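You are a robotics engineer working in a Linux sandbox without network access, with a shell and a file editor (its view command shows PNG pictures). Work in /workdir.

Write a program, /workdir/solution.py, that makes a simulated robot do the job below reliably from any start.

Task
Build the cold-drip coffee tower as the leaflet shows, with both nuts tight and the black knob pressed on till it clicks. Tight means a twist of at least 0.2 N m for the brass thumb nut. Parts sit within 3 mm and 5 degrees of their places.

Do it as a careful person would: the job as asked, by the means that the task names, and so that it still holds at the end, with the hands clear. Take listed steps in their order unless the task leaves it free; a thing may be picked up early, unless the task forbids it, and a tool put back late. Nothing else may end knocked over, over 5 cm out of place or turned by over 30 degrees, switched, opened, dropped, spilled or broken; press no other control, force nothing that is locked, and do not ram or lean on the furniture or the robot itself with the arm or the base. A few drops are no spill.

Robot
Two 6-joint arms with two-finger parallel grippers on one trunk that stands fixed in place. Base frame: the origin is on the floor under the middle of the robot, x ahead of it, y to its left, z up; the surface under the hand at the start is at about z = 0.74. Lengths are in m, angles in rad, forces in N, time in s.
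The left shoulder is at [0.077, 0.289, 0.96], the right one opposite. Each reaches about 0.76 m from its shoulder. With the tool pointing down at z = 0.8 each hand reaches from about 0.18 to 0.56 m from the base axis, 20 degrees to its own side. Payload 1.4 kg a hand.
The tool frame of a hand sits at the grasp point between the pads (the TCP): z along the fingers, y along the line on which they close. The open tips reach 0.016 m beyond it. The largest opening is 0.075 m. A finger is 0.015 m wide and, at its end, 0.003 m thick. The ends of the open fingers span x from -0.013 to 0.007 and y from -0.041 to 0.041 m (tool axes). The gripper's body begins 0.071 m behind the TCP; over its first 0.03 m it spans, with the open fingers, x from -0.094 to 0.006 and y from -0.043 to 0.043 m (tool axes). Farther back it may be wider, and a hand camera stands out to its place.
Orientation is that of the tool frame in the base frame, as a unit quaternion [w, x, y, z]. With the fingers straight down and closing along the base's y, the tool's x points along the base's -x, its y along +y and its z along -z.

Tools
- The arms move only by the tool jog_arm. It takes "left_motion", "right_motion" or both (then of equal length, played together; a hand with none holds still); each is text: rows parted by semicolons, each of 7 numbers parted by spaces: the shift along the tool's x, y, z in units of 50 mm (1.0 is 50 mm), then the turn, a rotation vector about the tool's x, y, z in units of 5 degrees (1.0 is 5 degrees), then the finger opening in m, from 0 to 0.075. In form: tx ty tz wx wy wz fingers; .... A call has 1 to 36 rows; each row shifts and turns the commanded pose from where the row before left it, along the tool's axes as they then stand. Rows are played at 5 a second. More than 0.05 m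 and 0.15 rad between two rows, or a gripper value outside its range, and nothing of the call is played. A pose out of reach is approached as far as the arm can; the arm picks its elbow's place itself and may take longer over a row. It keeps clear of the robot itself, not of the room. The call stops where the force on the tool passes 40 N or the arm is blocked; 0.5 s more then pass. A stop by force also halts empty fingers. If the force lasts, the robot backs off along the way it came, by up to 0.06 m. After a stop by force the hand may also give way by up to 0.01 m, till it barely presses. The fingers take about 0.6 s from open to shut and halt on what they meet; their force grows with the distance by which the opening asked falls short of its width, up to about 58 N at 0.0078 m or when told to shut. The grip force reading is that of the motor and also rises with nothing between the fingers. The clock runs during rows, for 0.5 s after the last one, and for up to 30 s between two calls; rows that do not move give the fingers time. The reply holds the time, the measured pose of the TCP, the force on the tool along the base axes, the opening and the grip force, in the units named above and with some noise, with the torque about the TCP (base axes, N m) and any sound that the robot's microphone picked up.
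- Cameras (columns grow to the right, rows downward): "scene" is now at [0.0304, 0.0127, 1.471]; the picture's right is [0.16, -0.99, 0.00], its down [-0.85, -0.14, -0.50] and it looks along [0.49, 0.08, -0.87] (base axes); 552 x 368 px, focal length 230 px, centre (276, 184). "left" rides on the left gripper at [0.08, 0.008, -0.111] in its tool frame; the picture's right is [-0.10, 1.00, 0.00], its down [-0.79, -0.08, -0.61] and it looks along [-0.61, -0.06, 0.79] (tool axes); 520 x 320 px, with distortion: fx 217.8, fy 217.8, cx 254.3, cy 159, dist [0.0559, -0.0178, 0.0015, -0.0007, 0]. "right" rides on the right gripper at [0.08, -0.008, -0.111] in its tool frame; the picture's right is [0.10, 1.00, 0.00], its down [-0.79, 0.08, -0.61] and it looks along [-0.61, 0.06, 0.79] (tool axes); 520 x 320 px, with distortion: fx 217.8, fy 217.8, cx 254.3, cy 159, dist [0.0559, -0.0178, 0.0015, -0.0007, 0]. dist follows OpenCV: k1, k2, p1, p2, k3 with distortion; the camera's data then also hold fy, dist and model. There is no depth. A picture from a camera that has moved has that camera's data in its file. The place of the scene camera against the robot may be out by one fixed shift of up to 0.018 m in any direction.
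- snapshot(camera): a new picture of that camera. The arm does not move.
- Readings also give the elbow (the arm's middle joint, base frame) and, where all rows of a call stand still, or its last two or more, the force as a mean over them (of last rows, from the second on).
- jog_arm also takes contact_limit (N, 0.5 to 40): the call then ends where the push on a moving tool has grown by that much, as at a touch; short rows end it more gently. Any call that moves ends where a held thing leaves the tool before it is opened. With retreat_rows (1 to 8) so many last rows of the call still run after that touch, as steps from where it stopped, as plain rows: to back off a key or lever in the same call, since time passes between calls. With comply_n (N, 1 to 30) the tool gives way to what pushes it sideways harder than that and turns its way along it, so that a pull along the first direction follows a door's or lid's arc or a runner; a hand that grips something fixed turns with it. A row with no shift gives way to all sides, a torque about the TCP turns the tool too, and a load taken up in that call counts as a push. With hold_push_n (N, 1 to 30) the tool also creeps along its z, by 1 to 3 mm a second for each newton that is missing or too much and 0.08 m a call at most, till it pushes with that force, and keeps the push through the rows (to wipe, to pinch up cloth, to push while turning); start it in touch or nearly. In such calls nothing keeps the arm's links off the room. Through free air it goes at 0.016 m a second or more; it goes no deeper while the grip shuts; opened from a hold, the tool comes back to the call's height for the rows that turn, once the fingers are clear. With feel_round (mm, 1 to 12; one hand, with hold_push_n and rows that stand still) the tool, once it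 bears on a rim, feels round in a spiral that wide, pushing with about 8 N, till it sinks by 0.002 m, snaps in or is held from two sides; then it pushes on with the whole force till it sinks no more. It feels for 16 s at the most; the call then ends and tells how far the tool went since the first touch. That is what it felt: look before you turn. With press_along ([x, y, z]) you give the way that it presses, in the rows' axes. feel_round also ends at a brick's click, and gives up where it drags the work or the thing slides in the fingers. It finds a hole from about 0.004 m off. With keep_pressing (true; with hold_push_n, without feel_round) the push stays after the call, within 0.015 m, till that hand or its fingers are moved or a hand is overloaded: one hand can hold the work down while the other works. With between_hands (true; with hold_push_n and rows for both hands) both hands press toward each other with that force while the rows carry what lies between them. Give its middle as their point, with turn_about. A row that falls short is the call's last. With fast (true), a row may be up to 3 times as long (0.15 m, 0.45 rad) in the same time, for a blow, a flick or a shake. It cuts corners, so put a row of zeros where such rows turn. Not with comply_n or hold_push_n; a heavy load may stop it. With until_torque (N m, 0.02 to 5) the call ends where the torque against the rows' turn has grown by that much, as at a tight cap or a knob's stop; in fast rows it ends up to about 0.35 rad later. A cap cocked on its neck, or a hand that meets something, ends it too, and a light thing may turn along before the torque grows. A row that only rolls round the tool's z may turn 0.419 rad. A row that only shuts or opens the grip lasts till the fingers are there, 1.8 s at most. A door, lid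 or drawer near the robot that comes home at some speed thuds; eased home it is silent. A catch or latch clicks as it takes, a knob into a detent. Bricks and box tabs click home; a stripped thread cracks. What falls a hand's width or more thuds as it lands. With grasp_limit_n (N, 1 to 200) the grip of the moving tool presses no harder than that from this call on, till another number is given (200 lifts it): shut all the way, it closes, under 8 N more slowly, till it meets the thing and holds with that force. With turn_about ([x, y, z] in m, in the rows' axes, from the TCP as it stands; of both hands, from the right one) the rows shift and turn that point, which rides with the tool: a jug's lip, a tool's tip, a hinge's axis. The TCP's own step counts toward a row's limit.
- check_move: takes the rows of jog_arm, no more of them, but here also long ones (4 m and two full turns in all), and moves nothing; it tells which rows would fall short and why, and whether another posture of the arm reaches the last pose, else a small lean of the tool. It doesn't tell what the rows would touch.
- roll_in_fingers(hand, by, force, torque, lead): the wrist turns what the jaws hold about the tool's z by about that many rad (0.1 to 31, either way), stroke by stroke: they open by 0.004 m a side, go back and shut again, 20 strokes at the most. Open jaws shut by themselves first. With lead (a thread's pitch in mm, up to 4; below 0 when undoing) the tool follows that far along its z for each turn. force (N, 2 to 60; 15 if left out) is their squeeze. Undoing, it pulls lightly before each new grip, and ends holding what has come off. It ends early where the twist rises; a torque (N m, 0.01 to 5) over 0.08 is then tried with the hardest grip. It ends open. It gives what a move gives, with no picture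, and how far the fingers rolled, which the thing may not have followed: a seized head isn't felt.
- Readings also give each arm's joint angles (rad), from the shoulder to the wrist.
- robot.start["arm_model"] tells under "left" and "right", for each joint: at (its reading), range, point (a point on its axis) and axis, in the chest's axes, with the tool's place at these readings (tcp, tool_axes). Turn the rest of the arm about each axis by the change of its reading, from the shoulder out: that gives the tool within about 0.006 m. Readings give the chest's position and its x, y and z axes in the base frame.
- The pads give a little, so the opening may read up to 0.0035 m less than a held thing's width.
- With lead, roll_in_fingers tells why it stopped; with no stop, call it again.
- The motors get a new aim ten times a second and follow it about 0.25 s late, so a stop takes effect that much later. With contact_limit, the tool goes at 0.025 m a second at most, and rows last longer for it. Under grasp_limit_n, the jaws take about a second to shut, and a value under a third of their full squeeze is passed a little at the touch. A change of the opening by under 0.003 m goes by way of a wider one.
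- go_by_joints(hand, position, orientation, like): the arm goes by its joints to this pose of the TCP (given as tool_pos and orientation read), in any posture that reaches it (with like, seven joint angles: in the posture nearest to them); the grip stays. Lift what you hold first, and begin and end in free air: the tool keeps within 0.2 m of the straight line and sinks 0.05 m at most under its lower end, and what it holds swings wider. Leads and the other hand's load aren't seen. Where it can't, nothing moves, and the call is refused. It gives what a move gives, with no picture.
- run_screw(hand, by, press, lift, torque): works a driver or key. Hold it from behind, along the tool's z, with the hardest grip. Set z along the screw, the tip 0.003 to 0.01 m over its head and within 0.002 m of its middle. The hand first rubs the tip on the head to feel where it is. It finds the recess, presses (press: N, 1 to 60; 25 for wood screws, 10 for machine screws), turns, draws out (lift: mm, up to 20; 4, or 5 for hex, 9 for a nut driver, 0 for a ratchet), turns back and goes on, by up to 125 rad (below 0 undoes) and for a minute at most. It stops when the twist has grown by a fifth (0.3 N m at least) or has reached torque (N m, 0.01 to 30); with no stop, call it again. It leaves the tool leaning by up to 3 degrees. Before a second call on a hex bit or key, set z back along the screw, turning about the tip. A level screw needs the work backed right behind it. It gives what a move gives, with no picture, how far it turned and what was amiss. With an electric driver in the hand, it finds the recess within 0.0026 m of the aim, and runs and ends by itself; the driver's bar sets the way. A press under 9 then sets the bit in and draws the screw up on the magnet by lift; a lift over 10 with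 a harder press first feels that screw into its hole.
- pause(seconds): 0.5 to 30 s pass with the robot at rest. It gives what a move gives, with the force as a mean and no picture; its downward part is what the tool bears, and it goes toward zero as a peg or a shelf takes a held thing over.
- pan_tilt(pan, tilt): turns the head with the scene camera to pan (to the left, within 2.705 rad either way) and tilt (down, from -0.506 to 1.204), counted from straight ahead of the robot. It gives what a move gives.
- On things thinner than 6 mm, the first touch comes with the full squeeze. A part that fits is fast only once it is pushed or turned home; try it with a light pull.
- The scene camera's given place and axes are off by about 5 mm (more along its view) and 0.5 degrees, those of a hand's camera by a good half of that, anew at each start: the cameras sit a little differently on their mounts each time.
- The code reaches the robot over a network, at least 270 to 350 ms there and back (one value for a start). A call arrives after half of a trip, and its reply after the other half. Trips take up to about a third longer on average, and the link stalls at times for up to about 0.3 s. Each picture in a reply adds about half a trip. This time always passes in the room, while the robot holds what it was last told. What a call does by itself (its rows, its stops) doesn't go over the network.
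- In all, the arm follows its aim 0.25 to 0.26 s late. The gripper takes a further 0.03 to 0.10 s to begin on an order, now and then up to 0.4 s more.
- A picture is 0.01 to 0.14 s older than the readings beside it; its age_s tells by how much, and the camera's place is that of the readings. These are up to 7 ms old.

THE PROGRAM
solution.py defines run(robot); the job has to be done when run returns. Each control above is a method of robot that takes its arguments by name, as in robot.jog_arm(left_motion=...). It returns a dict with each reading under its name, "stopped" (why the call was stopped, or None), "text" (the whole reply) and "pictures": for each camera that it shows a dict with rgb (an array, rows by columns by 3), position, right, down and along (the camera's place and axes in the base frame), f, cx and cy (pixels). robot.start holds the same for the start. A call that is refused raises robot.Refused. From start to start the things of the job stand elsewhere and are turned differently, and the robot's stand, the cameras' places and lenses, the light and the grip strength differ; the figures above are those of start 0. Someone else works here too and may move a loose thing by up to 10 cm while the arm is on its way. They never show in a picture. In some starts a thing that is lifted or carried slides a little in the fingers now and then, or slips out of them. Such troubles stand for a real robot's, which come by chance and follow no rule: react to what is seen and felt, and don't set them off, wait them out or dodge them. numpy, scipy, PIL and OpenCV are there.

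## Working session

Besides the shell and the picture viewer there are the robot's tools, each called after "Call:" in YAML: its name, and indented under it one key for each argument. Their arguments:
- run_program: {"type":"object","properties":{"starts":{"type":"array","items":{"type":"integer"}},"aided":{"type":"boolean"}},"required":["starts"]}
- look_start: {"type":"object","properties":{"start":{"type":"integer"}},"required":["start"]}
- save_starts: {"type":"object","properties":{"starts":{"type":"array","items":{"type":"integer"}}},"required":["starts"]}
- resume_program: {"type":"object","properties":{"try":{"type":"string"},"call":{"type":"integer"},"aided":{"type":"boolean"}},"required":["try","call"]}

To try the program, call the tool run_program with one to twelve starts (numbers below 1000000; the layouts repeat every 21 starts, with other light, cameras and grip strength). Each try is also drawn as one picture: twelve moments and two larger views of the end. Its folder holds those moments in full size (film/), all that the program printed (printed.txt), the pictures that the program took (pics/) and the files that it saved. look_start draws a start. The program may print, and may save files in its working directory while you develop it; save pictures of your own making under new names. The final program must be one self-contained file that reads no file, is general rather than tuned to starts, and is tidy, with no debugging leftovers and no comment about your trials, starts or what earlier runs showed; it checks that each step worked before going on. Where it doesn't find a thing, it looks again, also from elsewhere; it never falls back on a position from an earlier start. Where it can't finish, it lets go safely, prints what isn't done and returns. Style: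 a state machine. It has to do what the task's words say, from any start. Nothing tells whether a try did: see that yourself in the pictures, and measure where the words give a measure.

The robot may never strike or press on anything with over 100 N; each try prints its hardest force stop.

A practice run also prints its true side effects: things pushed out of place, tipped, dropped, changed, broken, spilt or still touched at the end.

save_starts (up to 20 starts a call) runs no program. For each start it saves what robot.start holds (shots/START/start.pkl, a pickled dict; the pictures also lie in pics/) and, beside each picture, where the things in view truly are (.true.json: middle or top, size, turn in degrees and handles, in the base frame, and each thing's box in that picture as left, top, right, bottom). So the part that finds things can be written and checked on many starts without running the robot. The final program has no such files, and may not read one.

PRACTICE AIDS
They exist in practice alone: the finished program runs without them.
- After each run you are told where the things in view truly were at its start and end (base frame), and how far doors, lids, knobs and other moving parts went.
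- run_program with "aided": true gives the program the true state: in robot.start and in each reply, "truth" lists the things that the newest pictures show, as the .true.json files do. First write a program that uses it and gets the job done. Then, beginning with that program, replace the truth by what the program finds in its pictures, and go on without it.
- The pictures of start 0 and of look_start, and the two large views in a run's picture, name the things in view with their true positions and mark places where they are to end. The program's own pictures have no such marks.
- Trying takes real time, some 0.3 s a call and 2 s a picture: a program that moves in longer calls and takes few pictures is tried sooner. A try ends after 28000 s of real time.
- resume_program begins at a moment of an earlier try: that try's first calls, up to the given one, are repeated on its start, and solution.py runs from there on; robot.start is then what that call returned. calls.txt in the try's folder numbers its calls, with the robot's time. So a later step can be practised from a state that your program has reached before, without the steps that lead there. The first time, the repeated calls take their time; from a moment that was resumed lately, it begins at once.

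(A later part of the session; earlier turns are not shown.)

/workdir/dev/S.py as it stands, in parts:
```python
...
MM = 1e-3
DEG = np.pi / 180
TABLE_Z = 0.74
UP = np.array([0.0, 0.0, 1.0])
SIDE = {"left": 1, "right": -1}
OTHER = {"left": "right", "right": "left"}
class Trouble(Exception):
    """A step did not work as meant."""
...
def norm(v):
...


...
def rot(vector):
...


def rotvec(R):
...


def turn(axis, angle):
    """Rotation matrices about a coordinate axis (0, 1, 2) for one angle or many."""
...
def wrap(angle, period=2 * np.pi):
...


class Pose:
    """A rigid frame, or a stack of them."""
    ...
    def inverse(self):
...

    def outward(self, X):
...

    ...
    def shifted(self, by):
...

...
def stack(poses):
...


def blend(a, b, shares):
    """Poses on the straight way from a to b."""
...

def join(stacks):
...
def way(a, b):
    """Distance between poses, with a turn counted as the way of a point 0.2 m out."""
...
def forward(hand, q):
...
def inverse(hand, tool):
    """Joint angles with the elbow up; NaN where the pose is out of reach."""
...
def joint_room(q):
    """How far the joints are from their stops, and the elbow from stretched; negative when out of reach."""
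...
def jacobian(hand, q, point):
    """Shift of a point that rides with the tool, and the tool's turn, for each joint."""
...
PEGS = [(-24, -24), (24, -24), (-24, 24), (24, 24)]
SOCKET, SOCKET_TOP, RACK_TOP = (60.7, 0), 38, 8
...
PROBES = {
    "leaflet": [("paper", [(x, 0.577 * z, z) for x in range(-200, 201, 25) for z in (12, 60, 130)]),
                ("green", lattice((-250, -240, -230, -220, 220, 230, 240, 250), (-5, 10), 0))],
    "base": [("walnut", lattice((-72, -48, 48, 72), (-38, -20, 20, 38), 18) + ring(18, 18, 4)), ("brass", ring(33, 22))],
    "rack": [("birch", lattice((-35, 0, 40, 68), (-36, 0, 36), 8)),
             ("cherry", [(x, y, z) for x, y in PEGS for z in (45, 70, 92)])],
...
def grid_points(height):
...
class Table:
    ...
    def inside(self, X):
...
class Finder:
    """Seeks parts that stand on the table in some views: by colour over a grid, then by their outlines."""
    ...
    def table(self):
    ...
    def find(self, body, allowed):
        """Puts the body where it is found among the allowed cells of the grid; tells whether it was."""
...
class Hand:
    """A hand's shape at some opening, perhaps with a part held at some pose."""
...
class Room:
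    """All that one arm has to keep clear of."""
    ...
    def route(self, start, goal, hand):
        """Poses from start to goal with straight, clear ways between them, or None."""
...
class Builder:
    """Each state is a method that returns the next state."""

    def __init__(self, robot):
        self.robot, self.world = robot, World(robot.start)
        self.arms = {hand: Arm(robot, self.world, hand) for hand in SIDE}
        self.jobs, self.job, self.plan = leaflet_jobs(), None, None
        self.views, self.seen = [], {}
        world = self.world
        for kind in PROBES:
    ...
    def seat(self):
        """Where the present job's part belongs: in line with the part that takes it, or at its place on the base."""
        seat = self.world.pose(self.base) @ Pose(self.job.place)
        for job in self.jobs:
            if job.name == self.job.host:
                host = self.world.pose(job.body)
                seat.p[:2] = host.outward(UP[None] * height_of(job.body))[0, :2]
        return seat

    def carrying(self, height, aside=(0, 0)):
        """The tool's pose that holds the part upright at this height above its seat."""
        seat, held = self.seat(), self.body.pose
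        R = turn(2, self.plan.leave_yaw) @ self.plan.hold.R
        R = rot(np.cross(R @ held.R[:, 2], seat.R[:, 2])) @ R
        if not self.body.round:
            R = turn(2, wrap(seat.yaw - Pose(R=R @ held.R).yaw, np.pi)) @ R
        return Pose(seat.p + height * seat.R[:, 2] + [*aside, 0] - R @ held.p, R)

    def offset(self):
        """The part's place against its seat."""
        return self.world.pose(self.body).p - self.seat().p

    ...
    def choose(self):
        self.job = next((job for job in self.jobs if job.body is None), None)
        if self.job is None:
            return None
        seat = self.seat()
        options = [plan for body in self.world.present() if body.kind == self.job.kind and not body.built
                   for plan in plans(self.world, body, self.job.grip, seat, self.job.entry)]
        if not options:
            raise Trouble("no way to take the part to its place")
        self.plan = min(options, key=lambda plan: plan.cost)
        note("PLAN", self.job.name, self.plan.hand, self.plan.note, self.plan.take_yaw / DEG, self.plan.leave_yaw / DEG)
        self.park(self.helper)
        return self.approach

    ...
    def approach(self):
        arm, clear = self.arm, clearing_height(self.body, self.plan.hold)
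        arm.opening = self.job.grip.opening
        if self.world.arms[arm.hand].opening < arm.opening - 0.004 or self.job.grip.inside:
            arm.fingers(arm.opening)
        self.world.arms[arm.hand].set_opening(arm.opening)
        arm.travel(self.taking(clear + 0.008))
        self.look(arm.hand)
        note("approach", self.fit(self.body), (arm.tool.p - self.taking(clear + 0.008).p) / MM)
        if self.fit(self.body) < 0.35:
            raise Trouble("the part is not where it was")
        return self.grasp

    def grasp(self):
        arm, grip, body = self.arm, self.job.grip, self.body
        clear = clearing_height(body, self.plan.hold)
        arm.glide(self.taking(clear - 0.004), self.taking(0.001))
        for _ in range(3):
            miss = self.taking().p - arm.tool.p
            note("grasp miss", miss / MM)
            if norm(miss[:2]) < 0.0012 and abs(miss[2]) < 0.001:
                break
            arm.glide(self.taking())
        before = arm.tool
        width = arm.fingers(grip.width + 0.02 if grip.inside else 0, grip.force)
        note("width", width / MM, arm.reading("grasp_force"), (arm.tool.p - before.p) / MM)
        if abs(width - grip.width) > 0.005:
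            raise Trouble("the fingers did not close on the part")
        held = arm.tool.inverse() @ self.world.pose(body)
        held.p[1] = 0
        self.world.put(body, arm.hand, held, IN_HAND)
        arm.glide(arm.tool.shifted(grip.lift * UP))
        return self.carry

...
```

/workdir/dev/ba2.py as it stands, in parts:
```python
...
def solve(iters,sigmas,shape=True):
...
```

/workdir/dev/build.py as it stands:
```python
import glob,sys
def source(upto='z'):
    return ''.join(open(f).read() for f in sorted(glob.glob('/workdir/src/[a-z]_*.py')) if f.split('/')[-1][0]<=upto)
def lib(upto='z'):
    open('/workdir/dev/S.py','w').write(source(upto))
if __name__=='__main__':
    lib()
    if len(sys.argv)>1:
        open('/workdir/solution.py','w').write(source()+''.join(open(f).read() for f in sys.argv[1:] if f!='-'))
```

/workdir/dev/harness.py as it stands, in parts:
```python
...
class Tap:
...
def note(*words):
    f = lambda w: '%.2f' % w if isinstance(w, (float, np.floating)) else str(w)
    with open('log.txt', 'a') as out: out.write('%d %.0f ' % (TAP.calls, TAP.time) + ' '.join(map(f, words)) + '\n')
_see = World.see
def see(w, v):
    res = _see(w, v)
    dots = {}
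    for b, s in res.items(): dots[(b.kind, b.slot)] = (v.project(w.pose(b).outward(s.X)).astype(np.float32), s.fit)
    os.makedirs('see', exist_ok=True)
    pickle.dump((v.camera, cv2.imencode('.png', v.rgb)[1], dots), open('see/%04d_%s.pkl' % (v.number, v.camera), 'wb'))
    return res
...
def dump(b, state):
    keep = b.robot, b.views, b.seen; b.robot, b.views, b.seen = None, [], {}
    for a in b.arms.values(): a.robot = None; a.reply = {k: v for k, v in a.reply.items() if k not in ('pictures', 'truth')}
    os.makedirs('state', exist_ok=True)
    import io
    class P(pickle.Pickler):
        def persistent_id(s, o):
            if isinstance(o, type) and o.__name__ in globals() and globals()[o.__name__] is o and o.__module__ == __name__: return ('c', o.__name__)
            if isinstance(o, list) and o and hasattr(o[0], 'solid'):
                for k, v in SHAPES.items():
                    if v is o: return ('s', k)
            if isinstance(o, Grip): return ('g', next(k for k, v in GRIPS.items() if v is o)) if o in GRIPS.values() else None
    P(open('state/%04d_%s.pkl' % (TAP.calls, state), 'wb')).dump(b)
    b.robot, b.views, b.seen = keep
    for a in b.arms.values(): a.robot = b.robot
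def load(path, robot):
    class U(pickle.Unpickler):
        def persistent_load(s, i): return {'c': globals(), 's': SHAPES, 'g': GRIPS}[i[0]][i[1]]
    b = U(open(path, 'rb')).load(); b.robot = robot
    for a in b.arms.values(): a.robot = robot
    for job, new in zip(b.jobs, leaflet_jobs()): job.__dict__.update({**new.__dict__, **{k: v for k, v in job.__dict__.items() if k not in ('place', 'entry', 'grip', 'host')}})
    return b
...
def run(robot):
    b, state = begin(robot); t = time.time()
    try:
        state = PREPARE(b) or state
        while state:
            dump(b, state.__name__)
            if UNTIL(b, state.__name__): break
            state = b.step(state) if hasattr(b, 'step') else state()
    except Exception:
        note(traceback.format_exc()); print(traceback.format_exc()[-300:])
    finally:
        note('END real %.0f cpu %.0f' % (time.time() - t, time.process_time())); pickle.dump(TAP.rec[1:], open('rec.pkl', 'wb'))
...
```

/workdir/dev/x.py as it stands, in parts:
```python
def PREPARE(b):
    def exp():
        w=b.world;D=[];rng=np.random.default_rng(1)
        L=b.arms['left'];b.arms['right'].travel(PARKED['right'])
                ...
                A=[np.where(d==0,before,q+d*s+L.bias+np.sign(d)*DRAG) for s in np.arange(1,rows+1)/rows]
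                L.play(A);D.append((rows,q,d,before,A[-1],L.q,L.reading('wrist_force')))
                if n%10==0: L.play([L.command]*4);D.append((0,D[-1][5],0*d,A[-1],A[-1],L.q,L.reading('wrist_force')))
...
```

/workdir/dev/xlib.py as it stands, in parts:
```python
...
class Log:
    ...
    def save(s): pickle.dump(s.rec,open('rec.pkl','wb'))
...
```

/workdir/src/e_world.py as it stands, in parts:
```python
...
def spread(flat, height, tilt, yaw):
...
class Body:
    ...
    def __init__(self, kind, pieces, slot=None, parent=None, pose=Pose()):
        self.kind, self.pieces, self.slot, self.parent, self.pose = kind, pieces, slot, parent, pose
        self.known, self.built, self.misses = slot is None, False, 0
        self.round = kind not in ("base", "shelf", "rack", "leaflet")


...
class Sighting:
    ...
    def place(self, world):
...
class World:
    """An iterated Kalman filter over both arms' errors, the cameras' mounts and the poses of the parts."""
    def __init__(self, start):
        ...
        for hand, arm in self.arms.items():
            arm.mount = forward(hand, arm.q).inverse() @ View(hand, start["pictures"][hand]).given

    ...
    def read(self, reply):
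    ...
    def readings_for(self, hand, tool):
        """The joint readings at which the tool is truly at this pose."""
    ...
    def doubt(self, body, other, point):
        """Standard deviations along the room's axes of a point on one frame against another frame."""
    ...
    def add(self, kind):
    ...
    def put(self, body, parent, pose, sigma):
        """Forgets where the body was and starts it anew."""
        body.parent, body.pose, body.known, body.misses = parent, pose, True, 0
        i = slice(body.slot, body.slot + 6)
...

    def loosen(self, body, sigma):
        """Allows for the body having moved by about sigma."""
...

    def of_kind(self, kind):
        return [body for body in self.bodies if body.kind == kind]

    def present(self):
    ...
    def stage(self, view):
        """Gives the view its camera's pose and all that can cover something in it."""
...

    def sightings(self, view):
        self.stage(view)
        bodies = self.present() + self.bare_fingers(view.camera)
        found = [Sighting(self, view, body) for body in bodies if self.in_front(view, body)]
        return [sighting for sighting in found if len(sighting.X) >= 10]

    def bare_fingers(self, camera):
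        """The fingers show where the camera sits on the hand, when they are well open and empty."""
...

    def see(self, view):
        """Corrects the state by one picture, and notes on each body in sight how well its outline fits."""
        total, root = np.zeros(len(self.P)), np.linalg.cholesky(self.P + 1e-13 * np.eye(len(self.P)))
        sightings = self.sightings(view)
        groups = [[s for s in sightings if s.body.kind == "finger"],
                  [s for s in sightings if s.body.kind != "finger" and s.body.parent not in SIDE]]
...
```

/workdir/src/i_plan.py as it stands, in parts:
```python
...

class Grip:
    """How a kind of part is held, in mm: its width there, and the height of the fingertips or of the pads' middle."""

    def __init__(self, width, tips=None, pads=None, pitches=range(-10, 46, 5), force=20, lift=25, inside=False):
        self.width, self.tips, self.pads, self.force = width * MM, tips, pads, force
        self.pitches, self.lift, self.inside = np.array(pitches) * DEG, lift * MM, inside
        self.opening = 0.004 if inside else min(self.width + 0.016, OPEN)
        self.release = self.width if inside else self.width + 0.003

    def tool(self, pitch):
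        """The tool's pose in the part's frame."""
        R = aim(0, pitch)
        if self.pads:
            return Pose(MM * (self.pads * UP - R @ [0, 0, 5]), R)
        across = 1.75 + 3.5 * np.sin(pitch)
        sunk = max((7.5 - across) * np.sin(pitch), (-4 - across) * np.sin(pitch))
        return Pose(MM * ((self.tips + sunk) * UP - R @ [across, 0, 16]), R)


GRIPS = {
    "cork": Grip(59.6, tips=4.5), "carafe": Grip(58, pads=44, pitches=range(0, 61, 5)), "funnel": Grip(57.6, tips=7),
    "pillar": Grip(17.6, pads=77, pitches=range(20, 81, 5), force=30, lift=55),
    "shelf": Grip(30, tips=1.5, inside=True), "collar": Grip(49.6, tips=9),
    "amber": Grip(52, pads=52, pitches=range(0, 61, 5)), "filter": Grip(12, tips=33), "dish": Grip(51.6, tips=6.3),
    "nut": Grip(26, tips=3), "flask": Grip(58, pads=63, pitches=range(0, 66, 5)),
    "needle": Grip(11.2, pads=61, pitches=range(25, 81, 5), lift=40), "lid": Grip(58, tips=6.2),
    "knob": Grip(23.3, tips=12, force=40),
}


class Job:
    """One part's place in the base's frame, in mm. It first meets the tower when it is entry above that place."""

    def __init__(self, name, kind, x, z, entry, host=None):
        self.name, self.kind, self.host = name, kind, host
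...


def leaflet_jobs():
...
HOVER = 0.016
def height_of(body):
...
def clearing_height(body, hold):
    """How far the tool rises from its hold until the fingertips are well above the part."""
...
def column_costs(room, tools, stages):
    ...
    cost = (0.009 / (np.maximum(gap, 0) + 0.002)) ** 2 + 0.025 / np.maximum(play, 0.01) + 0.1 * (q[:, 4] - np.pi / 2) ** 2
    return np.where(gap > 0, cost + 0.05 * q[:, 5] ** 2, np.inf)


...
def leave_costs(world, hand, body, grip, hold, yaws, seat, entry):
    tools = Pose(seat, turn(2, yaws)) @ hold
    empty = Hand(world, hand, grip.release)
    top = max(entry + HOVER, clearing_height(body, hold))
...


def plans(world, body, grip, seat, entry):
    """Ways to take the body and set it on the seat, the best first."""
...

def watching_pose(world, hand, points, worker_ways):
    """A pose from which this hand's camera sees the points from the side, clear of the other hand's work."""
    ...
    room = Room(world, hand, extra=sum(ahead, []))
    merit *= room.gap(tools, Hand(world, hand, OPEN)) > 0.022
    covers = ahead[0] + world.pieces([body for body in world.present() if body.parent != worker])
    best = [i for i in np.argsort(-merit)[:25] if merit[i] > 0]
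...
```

View /workdir/tmp/a.png

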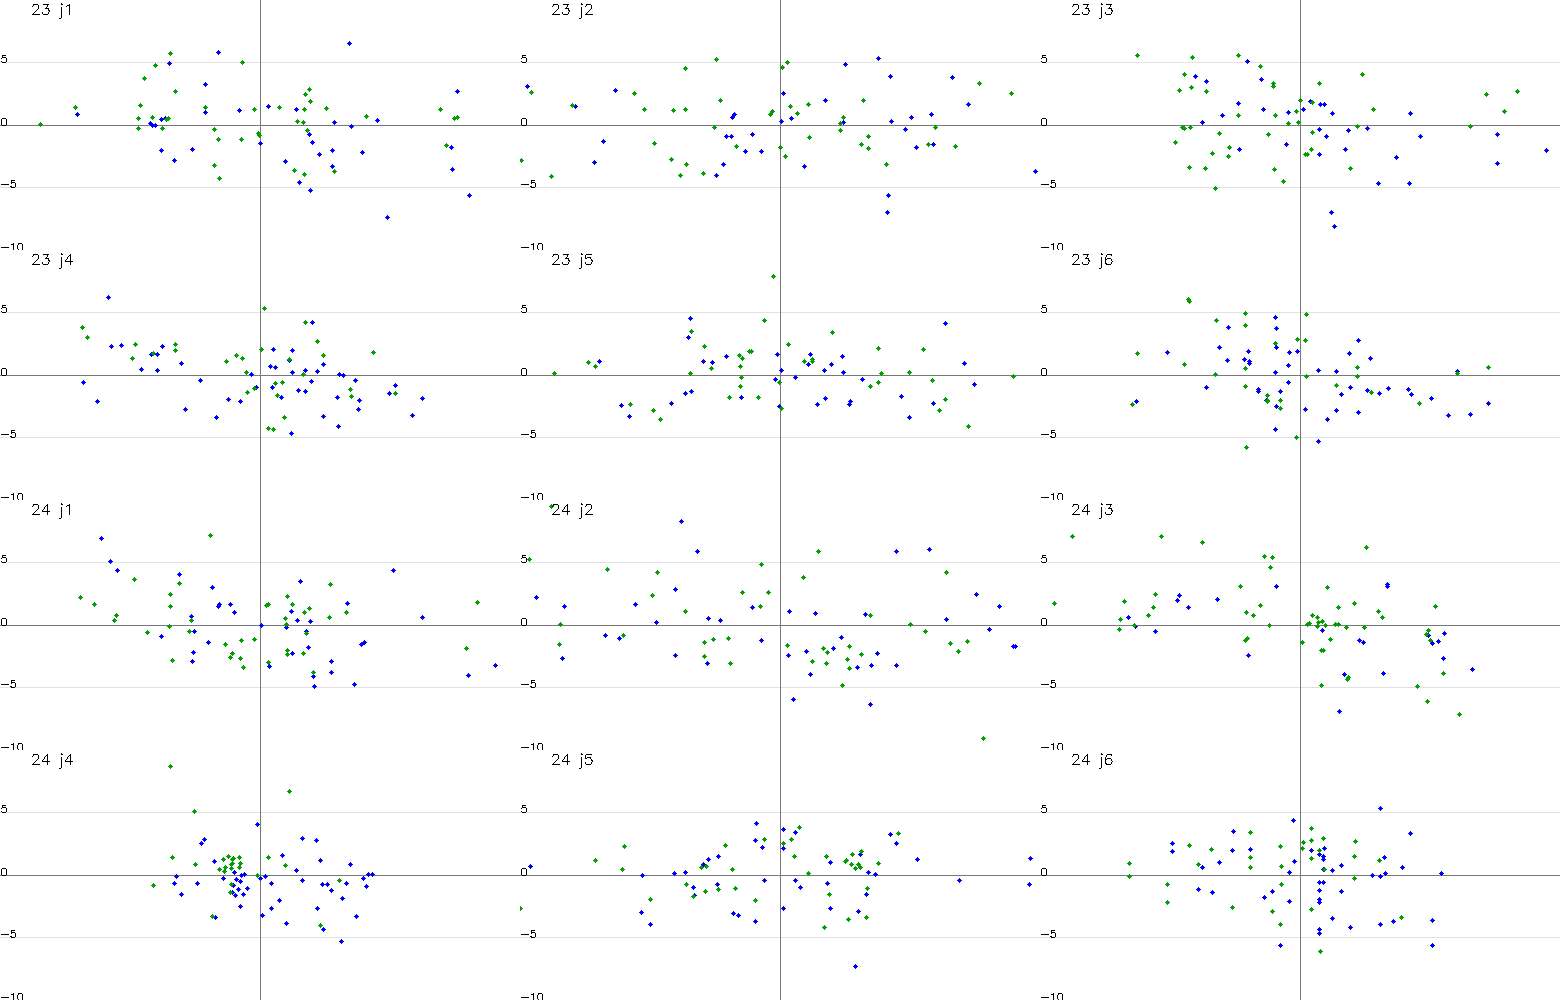

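```bash
cd /workdir; cat > src/h_arm.py <<'EOF'


# ---------------------------------------------------------------- driving an arm

STIFFNESS = np.array([80.0, 80, 80, 10, 10, 10])
LEAD = np.array([0, 0, 0, 0.7, 0.7, 0.7])
OPEN = 0.075


class Friction:
    """Learns for each joint the middle and the half width of the band in which its aim does not move it."""

    def __init__(self):
        self.x = np.c_[[0, -1, -4, 0, -1, 0], [7.5, 15, 17, 18, 13, 13]] * 1e-3
        self.P = np.tile(np.diag([0.004, 0.002]) ** 2, (6, 1, 1))

    def aim(self, q, sense=0):
        return q + self.x[:, 0] + sense * self.x[:, 1]

    def forget(self, middle):
        self.P[:, 0, 0] += np.square(middle)
        self.P[:, 1, 1] += np.square(middle / 5)

    def learn(self, sense, short):
        """Takes in how far the joints stopped short after going in this sense."""
        H = np.c_[abs(sense), sense]
        PH = np.einsum("nij,nj->ni", self.P, H)
        gain = PH / ((H * PH).sum(1, keepdims=True) + 0.0027 ** 2)
        self.x += gain * np.clip(short, -0.02, 0.02)[:, None]
        self.P -= gain[:, :, None] * PH[:, None, :]


class Arm:
    """Takes one arm through true poses of its tool, aiming each joint ahead by what its friction holds back."""

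    def __init__(self, robot, world, hand):
        self.robot, self.world, self.hand = robot, world, hand
        self.command, self.friction = self.q, Friction()
        self.opening, self.reply, self.heard = OPEN, robot.start, ""

    @property
    def q(self):
        return self.world.arms[self.hand].q

    @property
    def tool(self):
        return self.world.tool(self.hand)

    @property
    def width(self):
        return self.world.arms[self.hand].opening

    @property
    def held(self):
        return next((body for body in self.world.present() if body.parent == self.hand), None)

    def reading(self, name):
        return np.array(self.reply[f"{self.hand}_{name}"])

    def shape(self, opening=None):
        return Hand(self.world, self.hand, self.width if opening is None else opening, self.held)

    def play(self, aims, openings=None, **options):
        """Sends joint aims as rows."""
        openings = np.broadcast_to(self.opening if openings is None else openings, len(aims))
        rows = []
        for aim_, opening in zip(aims, openings):
            before, after = forward(self.hand, self.command), forward(self.hand, aim_)
            count = int(max(norm(after.p - before.p) / 0.048, norm(rotvec(before.R.T @ after.R)) / 0.145)) + 1
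            for pose in blend(before, after, np.arange(1, count + 1) / count):
                step = before.inverse() @ pose
                rows.append(" ".join(f"{x:.6f}" for x in (*step.p / 0.05, *rotvec(step.R) / (5 * DEG), opening)))
                before = pose
            self.command = aim_
        self.opening = openings[-1]
        for first in range(0, len(rows), 36):
            self.reply = self.robot.jog_arm(**{self.hand + "_motion": ";".join(rows[first:first + 36])}, **options)
            self.world.read(self.reply)
            self.heard += self.reply["text"]
            if self.reply["stopped"]:
                self.command = self.q
                raise Trouble(f"the {self.hand} arm {self.reply['stopped']}")

    def aims(self, path):
        """Aims that draw the joints along a path of readings, and the sense in which each joint went last."""
        path = np.asarray(path)
        path = path + LEAD * np.diff(path, axis=0, append=path[-1:])
        at, sense, out = self.q, np.zeros(6), []
        for q in path:
            moves = (abs(q - at) > 0.0012) | ((q - at) * sense > 0)
            sense, at = np.where(moves, np.sign(q - at), sense), np.where(moves, q, at)
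            out.append(self.friction.aim(at, sense))
        return out, sense, at

    def drive(self, path):
        """Follows joint readings through free air, one a row, and leaves the joints at ease."""
        self.friction.forget(0.0006 + 0.008 * min(norm(path[-1] - self.q), 0.8))
        aims, sense, end = self.aims(path)
        self.play(aims + [aims[-1]] * 2 + [self.friction.aim(end)])
        note("DRIVE", self.hand, self.held and self.held.kind, *sense.astype(int), *(aims[-1] - self.q) / MM, *(end - self.q) / MM, *self.q)
        self.friction.learn(sense, end - self.q)

    def press(self, path, point, force, rest=3):
        """Follows joint readings while a force at a point builds up."""
        aims, load = self.aims(path)[0], self.load(point, force)
        self.play([aim_ + load * min((i + 1) / 3, 1) for i, aim_ in enumerate(aims + aims[-1:] * rest)])

    def load(self, point, force, torque=(0, 0, 0)):
        """The joints' offsets that exert a force at a point and a torque."""
        return jacobian(self.hand, self.q, point).T @ np.r_[force, torque] / STIFFNESS

    def readings(self, poses):
        path = self.world.readings_for(self.hand, poses)
        if joint_room(path).min() < -0.1:
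            raise Trouble(f"the {self.hand} arm cannot reach that far")
        return path

    def line(self, *poses, pace=0.006):
        """Joint readings along straight ways through the poses, pace metres apart."""
        corners = [self.tool, *poses]
        return self.readings(join([blend(a, b, np.linspace(0, 1, int(way(a, b) / pace) + 2)[1:])
                                   for a, b in zip(corners, corners[1:])]))

    def glide(self, *poses, pace=0.006):
        self.drive(self.line(*poses, pace=pace))

    def trim(self, point, shift, swing=None):
        """Steps of the shoulder and the wrist alone that shift a point, and perhaps swing the tool about the vertical."""
        joints, rows = ([1, 3, 4], [0, 1, 2]) if swing is None else ([1, 3, 4, 5], [0, 1, 2, 5])
        J, steps = jacobian(self.hand, self.q, point)[np.ix_(rows, joints)], np.zeros(6)
        steps[joints] = np.linalg.solve(J.T @ J + 1e-4 * np.eye(len(joints)), J.T @ np.r_[shift, swing or 0][:len(rows)])
        return steps

    def travel(self, goal, short_of=0.0):
        """Goes to the pose by a clear route, slowing down at corners and where it is narrow.

        It halts where the clearance falls below short_of for the rest of the route.
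        """
        room, hand = Room(self.world, self.hand), self.shape()
        corners = room.route(self.tool, goal, hand)
        if corners is None:
            raise Trouble(f"no clear route for the {self.hand} arm")
        rows = []
        for a, b in zip(corners, corners[1:]):
            shares = np.linspace(0, 1, int(way(a, b) / 0.005) + 2)
            gap = room.gap(blend(a, b, shares), hand)
            gap = np.min([np.roll(np.pad(gap, 3, "edge"), shift)[3:-3] for shift in range(-3, 4)], 0)
            pace = np.minimum(np.clip(1.1 * gap, 0.006, 0.03), 0.008 + 0.6 * way(a, b) * np.minimum(shares, 1 - shares))
            time = np.r_[0, np.cumsum(np.diff(shares) * way(a, b) / pace[1:])]
            rows.append(blend(a, b, np.interp(np.linspace(0, time[-1], int(time[-1]) + 2)[1:], time, shares)))
        rows = join(rows)
        if short_of:
            rows = rows[:1 + max(np.nonzero(room.gap(rows, hand) >= short_of)[0], default=0)]
        self.drive(self.readings(rows))

    def fingers(self, opening, force=None):
        """Sets the opening with the joints at ease."""
        options = {} if force is None else {"grasp_limit_n": force}
        self.play([self.friction.aim(self.q)] * 2, [self.opening, opening], **options)
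EOF
python3 - <<'EOF'
p='src/e_world.py';s=open(p).read()
s=s.replace('''    def of_kind(self, kind):''','''    def save(self):
        return self.x.copy(), self.P.copy(), [(body.parent, body.pose, body.known) for body in self.bodies]

    def restore(self, saved):
        self.x, self.P = saved[0].copy(), saved[1].copy()
        for body, (body.parent, body.pose, body.known) in zip(self.bodies, saved[2]):
            pass

    def of_kind(self, kind):'''.replace('''        for body, (body.parent, body.pose, body.known) in zip(self.bodies, saved[2]):
            pass
''','''        for body, state in zip(self.bodies, saved[2]):
            body.parent, body.pose, body.known = state
'''))
s=s.replace('''    def sightings(self, view):
        self.stage(view)
        bodies = self.present() + self.bare_fingers(view.camera)
''','''    def sightings(self, view, only=None):
        self.stage(view)
        bodies = only or self.present() + self.bare_fingers(view.camera)
''')
s=s.replace('''    def see(self, view):
        """Corrects the state by one picture, and notes on each body in sight how well its outline fits."""''','''    def see(self, view, only=None):
        """Corrects the state by one picture, and tells for each body in sight how well its outline fits."""''')
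s=s.replace("        sightings = self.sightings(view)\n        groups","        sightings = self.sightings(view, only)\n        groups")
s=s.replace("            sightings = self.sightings(view)\n","            sightings = self.sightings(view, only)\n")
s=s.replace("self.known, self.built, self.misses = slot is None, False, 0","self.known, self.built = slot is None, False")
s=s.replace("body.parent, body.pose, body.known, body.misses = parent, pose, True, 0","body.parent, body.pose, body.known = parent, pose, True")
open(p,'w').write(s)

p='src/i_plan.py';s=open(p).read()
i=s.index('class Grip');j=s.index('class Job')
s=s[:i]+'''class Grip:
    """How a kind of part is held, in mm: its width there, and the height of the fingertips or of the pads' middle.

    The fingertips may land on the tower while the part is still short of its seat by drop.
    """

    def __init__(self, width, tips=None, pads=None, pitches=range(-10, 46, 5), force=20, lift=25, drop=0, inside=False):
        self.width, self.tips, self.pads, self.force = width * MM, tips, pads, force
        self.pitches, self.lift, self.drop, self.inside = np.array(pitches) * DEG, lift * MM, drop * MM, inside
        self.opening = 0.004 if inside else min(self.width + 0.016, OPEN)
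        self.release = self.width if inside else self.width + 0.003

    def tool(self, pitch):
        """The tool's pose in the part's frame."""
        R = aim(0, pitch)
        if self.pads:
            return Pose(MM * (self.pads * UP - R @ [0, 0, 5]), R)
        across = 1.75 + 3.5 * np.sin(pitch)
        sunk = max((7.5 - across) * np.sin(pitch), (-4 - across) * np.sin(pitch))
        return Pose(MM * ((self.tips + sunk) * UP - R @ [across, 0, 16]), R)


GRIPS = {
    "cork": Grip(59.6, tips=3.5, drop=1.5), "carafe": Grip(58, pads=44, pitches=range(0, 61, 5)),
    "funnel": Grip(57.6, tips=5.5, drop=0.5), "pillar": Grip(17.6, pads=77, pitches=range(20, 81, 5), force=30, lift=55),
    "shelf": Grip(30, tips=1.5, inside=True), "collar": Grip(49.6, tips=7, drop=1),
    "amber": Grip(52, pads=52, pitches=range(0, 61, 5)), "filter": Grip(12, tips=33),
    "dish": Grip(51.6, tips=5, drop=0.5), "nut": Grip(26, tips=3), "flask": Grip(58, pads=63, pitches=range(0, 66, 5)),
    "needle": Grip(11.2, pads=61, pitches=range(25, 81, 5), lift=40), "lid": Grip(58, tips=4.5, drop=1),
    "knob": Grip(23.3, tips=12, force=40),
}


'''+s[j:]
s=s.replace("    tools = Pose(seat, turn(2, yaws)) @ hold\n","    tools = Pose(seat + grip.drop * UP, turn(2, yaws)) @ hold\n")
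s=s.replace("return np.where(gap > 0, cost + 0.05 * q[:, 5] ** 2, np.inf)","return np.where(gap > 0, cost + 0.05 * q[:, 5] ** 2 + 0.15 * q[:, 5] ** 4, np.inf)")
s=s.replace("""    merit *= room.gap(tools, Hand(world, hand, OPEN)) > 0.022
""","""    merit *= np.minimum(tools.p[:, 2], (tools @ lens).p[:, 2]) > TABLE_Z + 0.115
    merit[merit > 0] *= room.gap(tools[merit > 0], Hand(world, hand, OPEN)) > 0.022
""")
open(p,'w').write(s)
EOF
cat > src/j_build.py <<'EOF'


# ---------------------------------------------------------------- keeping track of the table

IN_HAND = np.array([0.0015, 0.0003, 0.0015, 0.012, 0.05, 0.012])
SLIDE = np.array([0.001, 0, 0.001, 0.004, 0.025, 0.004])


def note(*words):
    pass


def fit_of(sightings):
    weights = [min(len(s.X), 60) for s in sightings]
    return np.dot(weights, [s.fit for s in sightings]) / (sum(weights) + 3)


class Eyes:
    """Takes pictures and keeps the world's parts in line with them."""

    def __init__(self, robot, world):
        self.robot, self.world = robot, world
        self.views, self.seen, self.moved = [], {}, []

    def picture(self, camera):
        return self.world.view(camera, self.robot.snapshot(camera=camera)["pictures"][camera])

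    def study(self, views, only=None):
        self.seen = {body: seen for body, seen in self.seen.items() if only and body not in only}
        for view in views:
            for body, sighting in self.world.see(view, only).items():
                self.seen.setdefault(body, []).append(sighting)

    def fit(self, body):
        return fit_of(self.seen.get(body, []))

    def in_sight(self, body):
        return any(len(s.X) >= 25 and s.share > 0.3 for s in self.seen.get(body, []))

    def amiss(self, body):
        return self.in_sight(body) and max(s.fit for s in self.seen[body]) < 0.4

    def family(self, body):
        return [body] + [other for other in self.world.present() if other.parent is body]

    def look(self, *cameras):
        """Takes pictures, and seeks what they do not show at its place."""
        self.views = [self.picture(camera) for camera in cameras]
        self.study(self.views)
        for body in self.world.present():
            if body.known and self.amiss(body):
                before = self.world.pose(body)
                if self.refit(body) or body.parent is None and self.refind(body):
                    note("MOVED", body.kind, (self.world.pose(body).p - before.p) / MM, self.fit(body))
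                    if way(before, self.world.pose(body)) > 0.005:
                        self.moved.append(body)
                else:
                    note("amiss", body.kind, self.fit(body))

    def attempt(self, body, change):
        """Keeps a change to the body only if the pictures then show it well."""
        saved, seen = self.world.save(), dict(self.seen)
        if change():
            self.study(self.views, self.family(body))
            if self.in_sight(body) and max(s.fit for s in self.seen[body]) > 0.55:
                return True
        self.world.restore(saved)
        self.seen = seen
        return False

    def refit(self, body):
        if body.parent in SIDE:
            sigma = 7 * SLIDE
        elif body.parent is None:
            sigma = spread(0.007, 0, 0, 0 if body.round else 0.08)
        else:
            sigma = spread(0.003, 0.003, 0.08, 0)
        return self.attempt(body, lambda: self.world.loosen(body, sigma) or True)

    def refind(self, body):
        near = norm(grid_points(0) - self.world.pose(body).p) < 0.13

        def seek():
            body.known = False
            return Finder(self.world, self.views).find(body, near & (self.world.table.inside(grid_points(0)) > 0))
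        return self.attempt(body, seek)

    def seek(self, views):
        """Seeks all parts whose place is unknown."""
        finder = Finder(self.world, views)
        self.world.table = finder.table()
        allowed = self.world.table.inside(grid_points(0)) > -0.01
        for body in self.world.bodies:
            if not body.known:
                finder.find(body, allowed)


# ---------------------------------------------------------------- the state machine

def tool_at(x, y, z, yaw, pitch):
    return Pose((x, y, z), aim(yaw * DEG, pitch * DEG))


PARKED = {"left": tool_at(0.28, 0.3, 1.09, -5, 20), "right": tool_at(0.3, -0.42, 1.07, 5, 20)}
SURVEY = [{"left": tool_at(0.36, 0.31, 1.1, -15, 25), "right": tool_at(0.36, -0.26, 1.1, 25, 25)},
          {"left": tool_at(0.24, 0.26, 1.0, -10, 0), "right": tool_at(0.24, -0.1, 1.0, 15, 0)},
          {"left": tool_at(0.32, 0.27, 1.02, -50, 15), "right": tool_at(0.32, -0.12, 1.02, 50, 15)}]


class Builder:
    """Each state is a method that returns the next state."""

    def __init__(self, robot):
        self.robot, self.world = robot, World(robot.start)
        self.arms = {hand: Arm(robot, self.world, hand) for hand in SIDE}
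        self.eyes = Eyes(robot, self.world)
        self.jobs, self.job, self.plan = leaflet_jobs(), None, None
        world = self.world
        for kind in PROBES:
            for _ in range(max(1, sum(job.kind == kind for job in self.jobs))):
                world.add(kind)
        self.base, rack = world.of_kind("base")[0], world.of_kind("rack")[0]
        for x, y in PEGS:
            world.put(world.add("pillar"), rack, Pose(np.array([x, y, RACK_TOP]) * MM), spread(4e-4, 1e-4, 4e-3, 1e-3))
        world.put(world.add("needle"), rack, Pose(np.array([*SOCKET, SOCKET_TOP]) * MM), spread(4e-4, 1e-4, 8e-3, 1e-3))

    @property
    def arm(self):
        return self.arms[self.plan.hand]

    @property
    def helper(self):
        return self.arms[OTHER[self.plan.hand]]

    @property
    def body(self):
        return self.plan.body

    @property
    def host(self):
        return next((job.body for job in self.jobs if job.name == self.job.host), None)

    # -- places

    def seat(self):
        """Where the present job's part belongs: in line with the part that takes it, or at its place on the base."""
        seat = self.world.pose(self.base) @ Pose(self.job.place)
        if self.host:
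            seat.p[:2] = self.world.pose(self.host).outward(UP[None] * height_of(self.host))[0, :2]
        return seat

    def taking(self, height=0.0):
        return self.plan.tool(self.world.pose(self.body).p + height * UP, self.plan.take_yaw)

    def carrying(self, height):
        """The tool's pose that holds the part upright at this height above its seat."""
        seat, held = self.seat(), self.body.pose
        R = turn(2, self.plan.leave_yaw) @ self.plan.hold.R
        R = rot(np.cross(R @ held.R[:, 2], seat.R[:, 2])) @ R
        if not self.body.round:
            R = turn(2, wrap(seat.yaw - Pose(R=R @ held.R).yaw, np.pi)) @ R
        return Pose(seat.p + height * seat.R[:, 2] - R @ held.p, R)

    @property
    def point(self):
        return self.world.pose(self.body).p

    def offset(self):
        """The part's place against its seat."""
        return self.point - self.seat().p

    def park(self, arm):
        if way(arm.tool, PARKED[arm.hand]) > 0.03:
            arm.travel(PARKED[arm.hand])

    def look(self):
        self.eyes.look(self.arm.hand, self.helper.hand)

    def touched(self):
        """Allows for the tower and the held part having been shifted by a touch."""
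        self.world.loosen(self.base, spread(0.0012, 0, 0, 0.008))
        if self.host:
            self.world.loosen(self.host, spread(0.0006, 0, 0, 0))
        if self.arm.held:
            self.world.loosen(self.body, SLIDE)

    # -- states

    def survey(self):
        eyes, views = self.eyes, []
        for poses in SURVEY:
            for hand, arm in self.arms.items():
                arm.travel(poses[hand])
            cameras = [*SIDE] if views else ["scene", *SIDE]
            views += [eyes.picture(camera) for camera in cameras]
            if len(views) == 3:
                eyes.seek(views[:1])
            eyes.study(views[-len(cameras):])
            for body, sightings in eyes.seen.items():
                body.sightings = getattr(body, "sightings", []) + sightings
        for body in self.world.present():
            if body.parent is None and fit_of(getattr(body, "sightings", [])) < 0.5:
                body.known = False
        for body in self.world.bodies + [f for a in self.world.arms.values() for f in a.fingers]:
            body.sightings = []
        eyes.seek(views)
        return self.choose

    def choose(self):
        self.job = next((job for job in self.jobs if job.body is None), None)
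        if self.job is None:
            return None
        seat = self.seat()
        options = [plan for body in self.world.present() if body.kind == self.job.kind and not body.built
                   for plan in plans(self.world, body, self.job.grip, seat, self.job.entry)]
        if not options:
            raise Trouble("no way to take the part to its place")
        self.plan = min(options, key=lambda plan: plan.cost)
        note("PLAN", self.job.name, self.plan.hand, *self.plan.note, self.plan.take_yaw / DEG, self.plan.leave_yaw / DEG)
        self.park(self.helper)
        return self.approach

    def approach(self):
        """Looks at the part from well above, then from just over it."""
        arm, grip = self.arm, self.job.grip
        clear = clearing_height(self.body, self.plan.hold) + 0.004
        arm.travel(lookout(self.world, arm.hand, self.taking(clear)))
        arm.fingers(grip.opening)
        self.eyes.moved = []
        self.eyes.look(arm.hand, "scene")
        if not self.eyes.moved:
            arm.travel(self.taking(clear))
            self.eyes.look(arm.hand)
        note("approach", self.eyes.fit(self.body), (arm.tool.p - self.taking(clear).p) / MM)
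        if self.eyes.moved:
            return self.choose
        if self.eyes.amiss(self.body):
            raise Trouble("the part is not where it was")
        return self.grasp

    def grasp(self):
        arm, grip, body = self.arm, self.job.grip, self.body
        arm.glide(self.taking(clearing_height(body, self.plan.hold) - 0.005), self.taking(0.0015), pace=0.005)
        for _ in range(5):
            miss = self.taking().p - arm.tool.p
            note("grasp miss", miss / MM)
            if norm(miss[:2]) < 0.0015 and abs(miss[2]) < 0.001:
                break
            arm.drive([arm.q + arm.trim(arm.tool.p, miss)])
        before = arm.tool
        arm.fingers(grip.width + 0.02 if grip.inside else 0, grip.force)
        note("width", arm.width / MM, arm.reading("grasp_force"), (arm.tool.p - before.p) / MM)
        if abs(arm.width - grip.width) > 0.005:
            raise Trouble("the fingers did not close on the part")
        held = arm.tool.inverse() @ self.world.pose(body)
        held.p[1] = 0
        self.world.put(body, arm.hand, held, IN_HAND)
        arm.friction.forget(0.005)
        arm.glide(arm.tool.shifted(grip.lift * UP))
        return self.carry

    def carry(self):
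        arm, job = self.arm, self.job
        arm.travel(self.carrying(job.entry + HOVER), short_of=0.012)
        hover, seat = self.carrying(job.entry + HOVER), self.seat()
        mouth = seat.p + UP * (job.entry + np.linspace(-0.02, 0.03, 11))[:, None]
        pose = watching_pose(self.world, self.helper.hand, mouth, [self.carrying(job.entry), hover, self.carrying(0), arm.tool])
        if pose is not None:
            if self.helper.opening < OPEN:
                self.helper.fingers(OPEN)
            self.helper.travel(pose)
        self.look()
        note("carry", self.eyes.fit(self.body), self.offset() / MM, self.body.pose.p / MM, self.world.pose(self.body).tilt / DEG)
        if way(arm.tool, hover) > 0.008:
            arm.travel(self.carrying(job.entry + HOVER))
            self.world.loosen(self.body, SLIDE)
        self.pecks = 0
        return self.align

    def aiming_steps(self):
        """Joint steps that take the part to the mouth of its seat."""
        swing = None if self.body.round else wrap(self.seat().yaw - self.world.pose(self.body).yaw, np.pi)
        return self.arm.trim(self.point, self.job.entry * UP - self.offset() + self.aside, swing)

    def align(self):
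        """Sets the wrist so that a dip of the shoulder alone takes the part through the mouth of its seat."""
        arm, job = self.arm, self.job
        arm.glide(self.carrying(job.entry + 0.005), pace=0.004)
        self.look()
        if norm(self.offset()[:2]) > 0.003 or self.world.pose(self.body).tilt > 2 * DEG:
            arm.glide(self.carrying(job.entry + 0.005), pace=0.004)
        self.aside = np.r_[np.exp(2.4j * self.pecks).real, np.exp(2.4j * self.pecks).imag, 0] * 0.0008 * max(self.pecks - 1, 0) ** 0.6
        for _ in range(8):
            steps = self.aiming_steps()
            dip = jacobian(arm.hand, arm.q, self.point)[2, 1]
            height = -steps[1] * dip
            note("align", self.eyes.fit(self.body), self.offset() / MM, self.world.pose(self.body).tilt / DEG, steps / MM,
                 self.world.doubt(self.body, self.base, self.point) / MM)
            steps[1] = 0 if 0.002 < height < 0.008 else (0.004 - height) / dip
            steps[abs(steps) < [0, 0, 0, 0.0018, 0.0022, 0.005]] = 0
            if not steps.any():
                break
            arm.drive([arm.q + steps])
        return self.enter

    def enter(self):
        arm, job = self.arm, self.job
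        dip = jacobian(arm.hand, arm.q, self.point)[2, 1]
        step = (job.entry - 0.004 - self.offset()[2]) / dip * np.eye(6)[1]
        arm.press(arm.q + np.outer(np.arange(1, 6) / 5, step), self.point, [0, 0, 0], rest=1)
        note("enter", self.offset() / MM - [0, 0, job.entry / MM], arm.reading("wrist_force"))
        depth = max(job.entry - 0.008, 0)
        for force in (1.5, 3.0):
            if self.offset()[2] < depth + job.grip.drop + 0.0015 and (depth or force > 2):
                break
            arm.press(arm.line(self.carrying(depth), pace=0.003), self.point, -force * UP)
            note("press", self.offset() / MM - [0, 0, job.entry / MM], arm.reading("wrist_force"))
        self.touched()
        if self.offset()[2] > max(job.entry - 0.0025, job.grip.drop + 0.0015):
            self.pecks += 1
            if self.pecks > 8:
                raise Trouble("the part does not go in")
            arm.glide(arm.tool.shifted(0.005 * UP))
            return self.align
        return self.lower if depth else self.release

    def lower(self):
        arm, job = self.arm, self.job
        arm.press(arm.line(self.carrying(0.006), self.carrying(0.003), pace=0.007), self.point, [0, 0, 0])
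        note("lower", self.offset() / MM, arm.reading("wrist_force"))
        arm.press(arm.line(self.carrying(0), pace=0.003), self.point, -2.0 * UP)
        note("lower2", self.offset() / MM, arm.reading("wrist_force"))
        return self.release

    def release(self):
        arm, grip, body = self.arm, self.job.grip, self.body
        pose = self.world.pose(self.base).inverse() @ self.world.pose(body)
        room = Room(self.world, arm.hand, [body])
        openings = [0.012] if grip.inside else np.minimum(grip.width + np.arange(2, 14) * MM, OPEN)
        arm.fingers(max(openings, key=lambda opening: min(
            room.gap(stack([arm.tool]), Hand(self.world, arm.hand, opening), True)[0], abs(opening - grip.width) / 2)))
        self.world.put(body, self.base, Pose([*pose.p[:2], self.job.place[2]], turn(2, pose.yaw)),
                       spread(0.0015, 0.002, 0.05, 1e-3 if body.round else 0.01))
        arm.friction.forget(0.005)
        arm.glide(arm.tool.shifted(clearing_height(body, self.plan.hold) * UP), pace=0.004)
        self.touched()
        return self.check

    def check(self):
        self.look()
        body = self.body
        note("CHECK", self.job.name, self.eyes.fit(body), (body.pose.p - self.job.place) / MM,
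             body.pose.tilt / DEG, self.world.doubt(body, self.base, self.point) / MM)
        self.job.body, body.built = body, True
        return self.choose
EOF
python3 - <<'EOF'
p='/workdir/src/i_plan.py';s=open(p).read()
s=s.replace('''def watching_pose(''','''def lookout(world, hand, tool):
    """A free pose well above this one, from which the hand's camera sees what is about."""
    back = np.cross(tool.R[:, 1], -UP)
    poses = tool.shifted(np.array([length * (np.cos(rise) * back + np.sin(rise) * UP)
                                   for length in (0.09, 0.07, 0.12, 0.05, 0.03, 0) for rise in (1.57, 1.1, 0.6)]))
    return poses[np.minimum(Room(world, hand).gap(poses, Hand(world, hand, OPEN)), 0.015).argmax()]


def watching_pose(''')
open(p,'w').write(s)
p='/workdir/dev/harness.py';s=open(p).read()
s=s.replace("def see(w, v):\n    res = _see(w, v)\n","def see(w, v, only=None):\n    res = _see(w, v, only)\n    if only: return res\n")
s=s.replace("keep = b.robot, b.views, b.seen; b.robot, b.views, b.seen = None, [], {}","e = b.eyes; keep = b.robot, e.views, e.seen; b.robot = e.robot = None; e.views, e.seen = [], {}")
s=s.replace("    b.robot, b.views, b.seen = keep\n","    b.robot, e.views, e.seen = keep; e.robot = b.robot\n")
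s=s.replace("b.robot = robot\n","b.robot = b.eyes.robot = robot\n")
s=s.replace("note(traceback.format_exc()); print(traceback.format_exc()[-300:])","note(traceback.format_exc()); print(traceback.format_exc().split('\\n')[-2][:200])")
s=s.replace("with open('log.txt', 'a') as out","with open('drive.txt' if words[0] == 'DRIVE' else 'log.txt', 'a') as out")
open(p,'w').write(s)
EOF
cd dev; python3 build.py harness.py x.py;  echo "UNTIL=lambda b,s: s=='choose' and b.jobs[12].body is not None" > x.py; python3 build.py harness.py x.py; python3 -c "import S"
```

```text
(no output)
```

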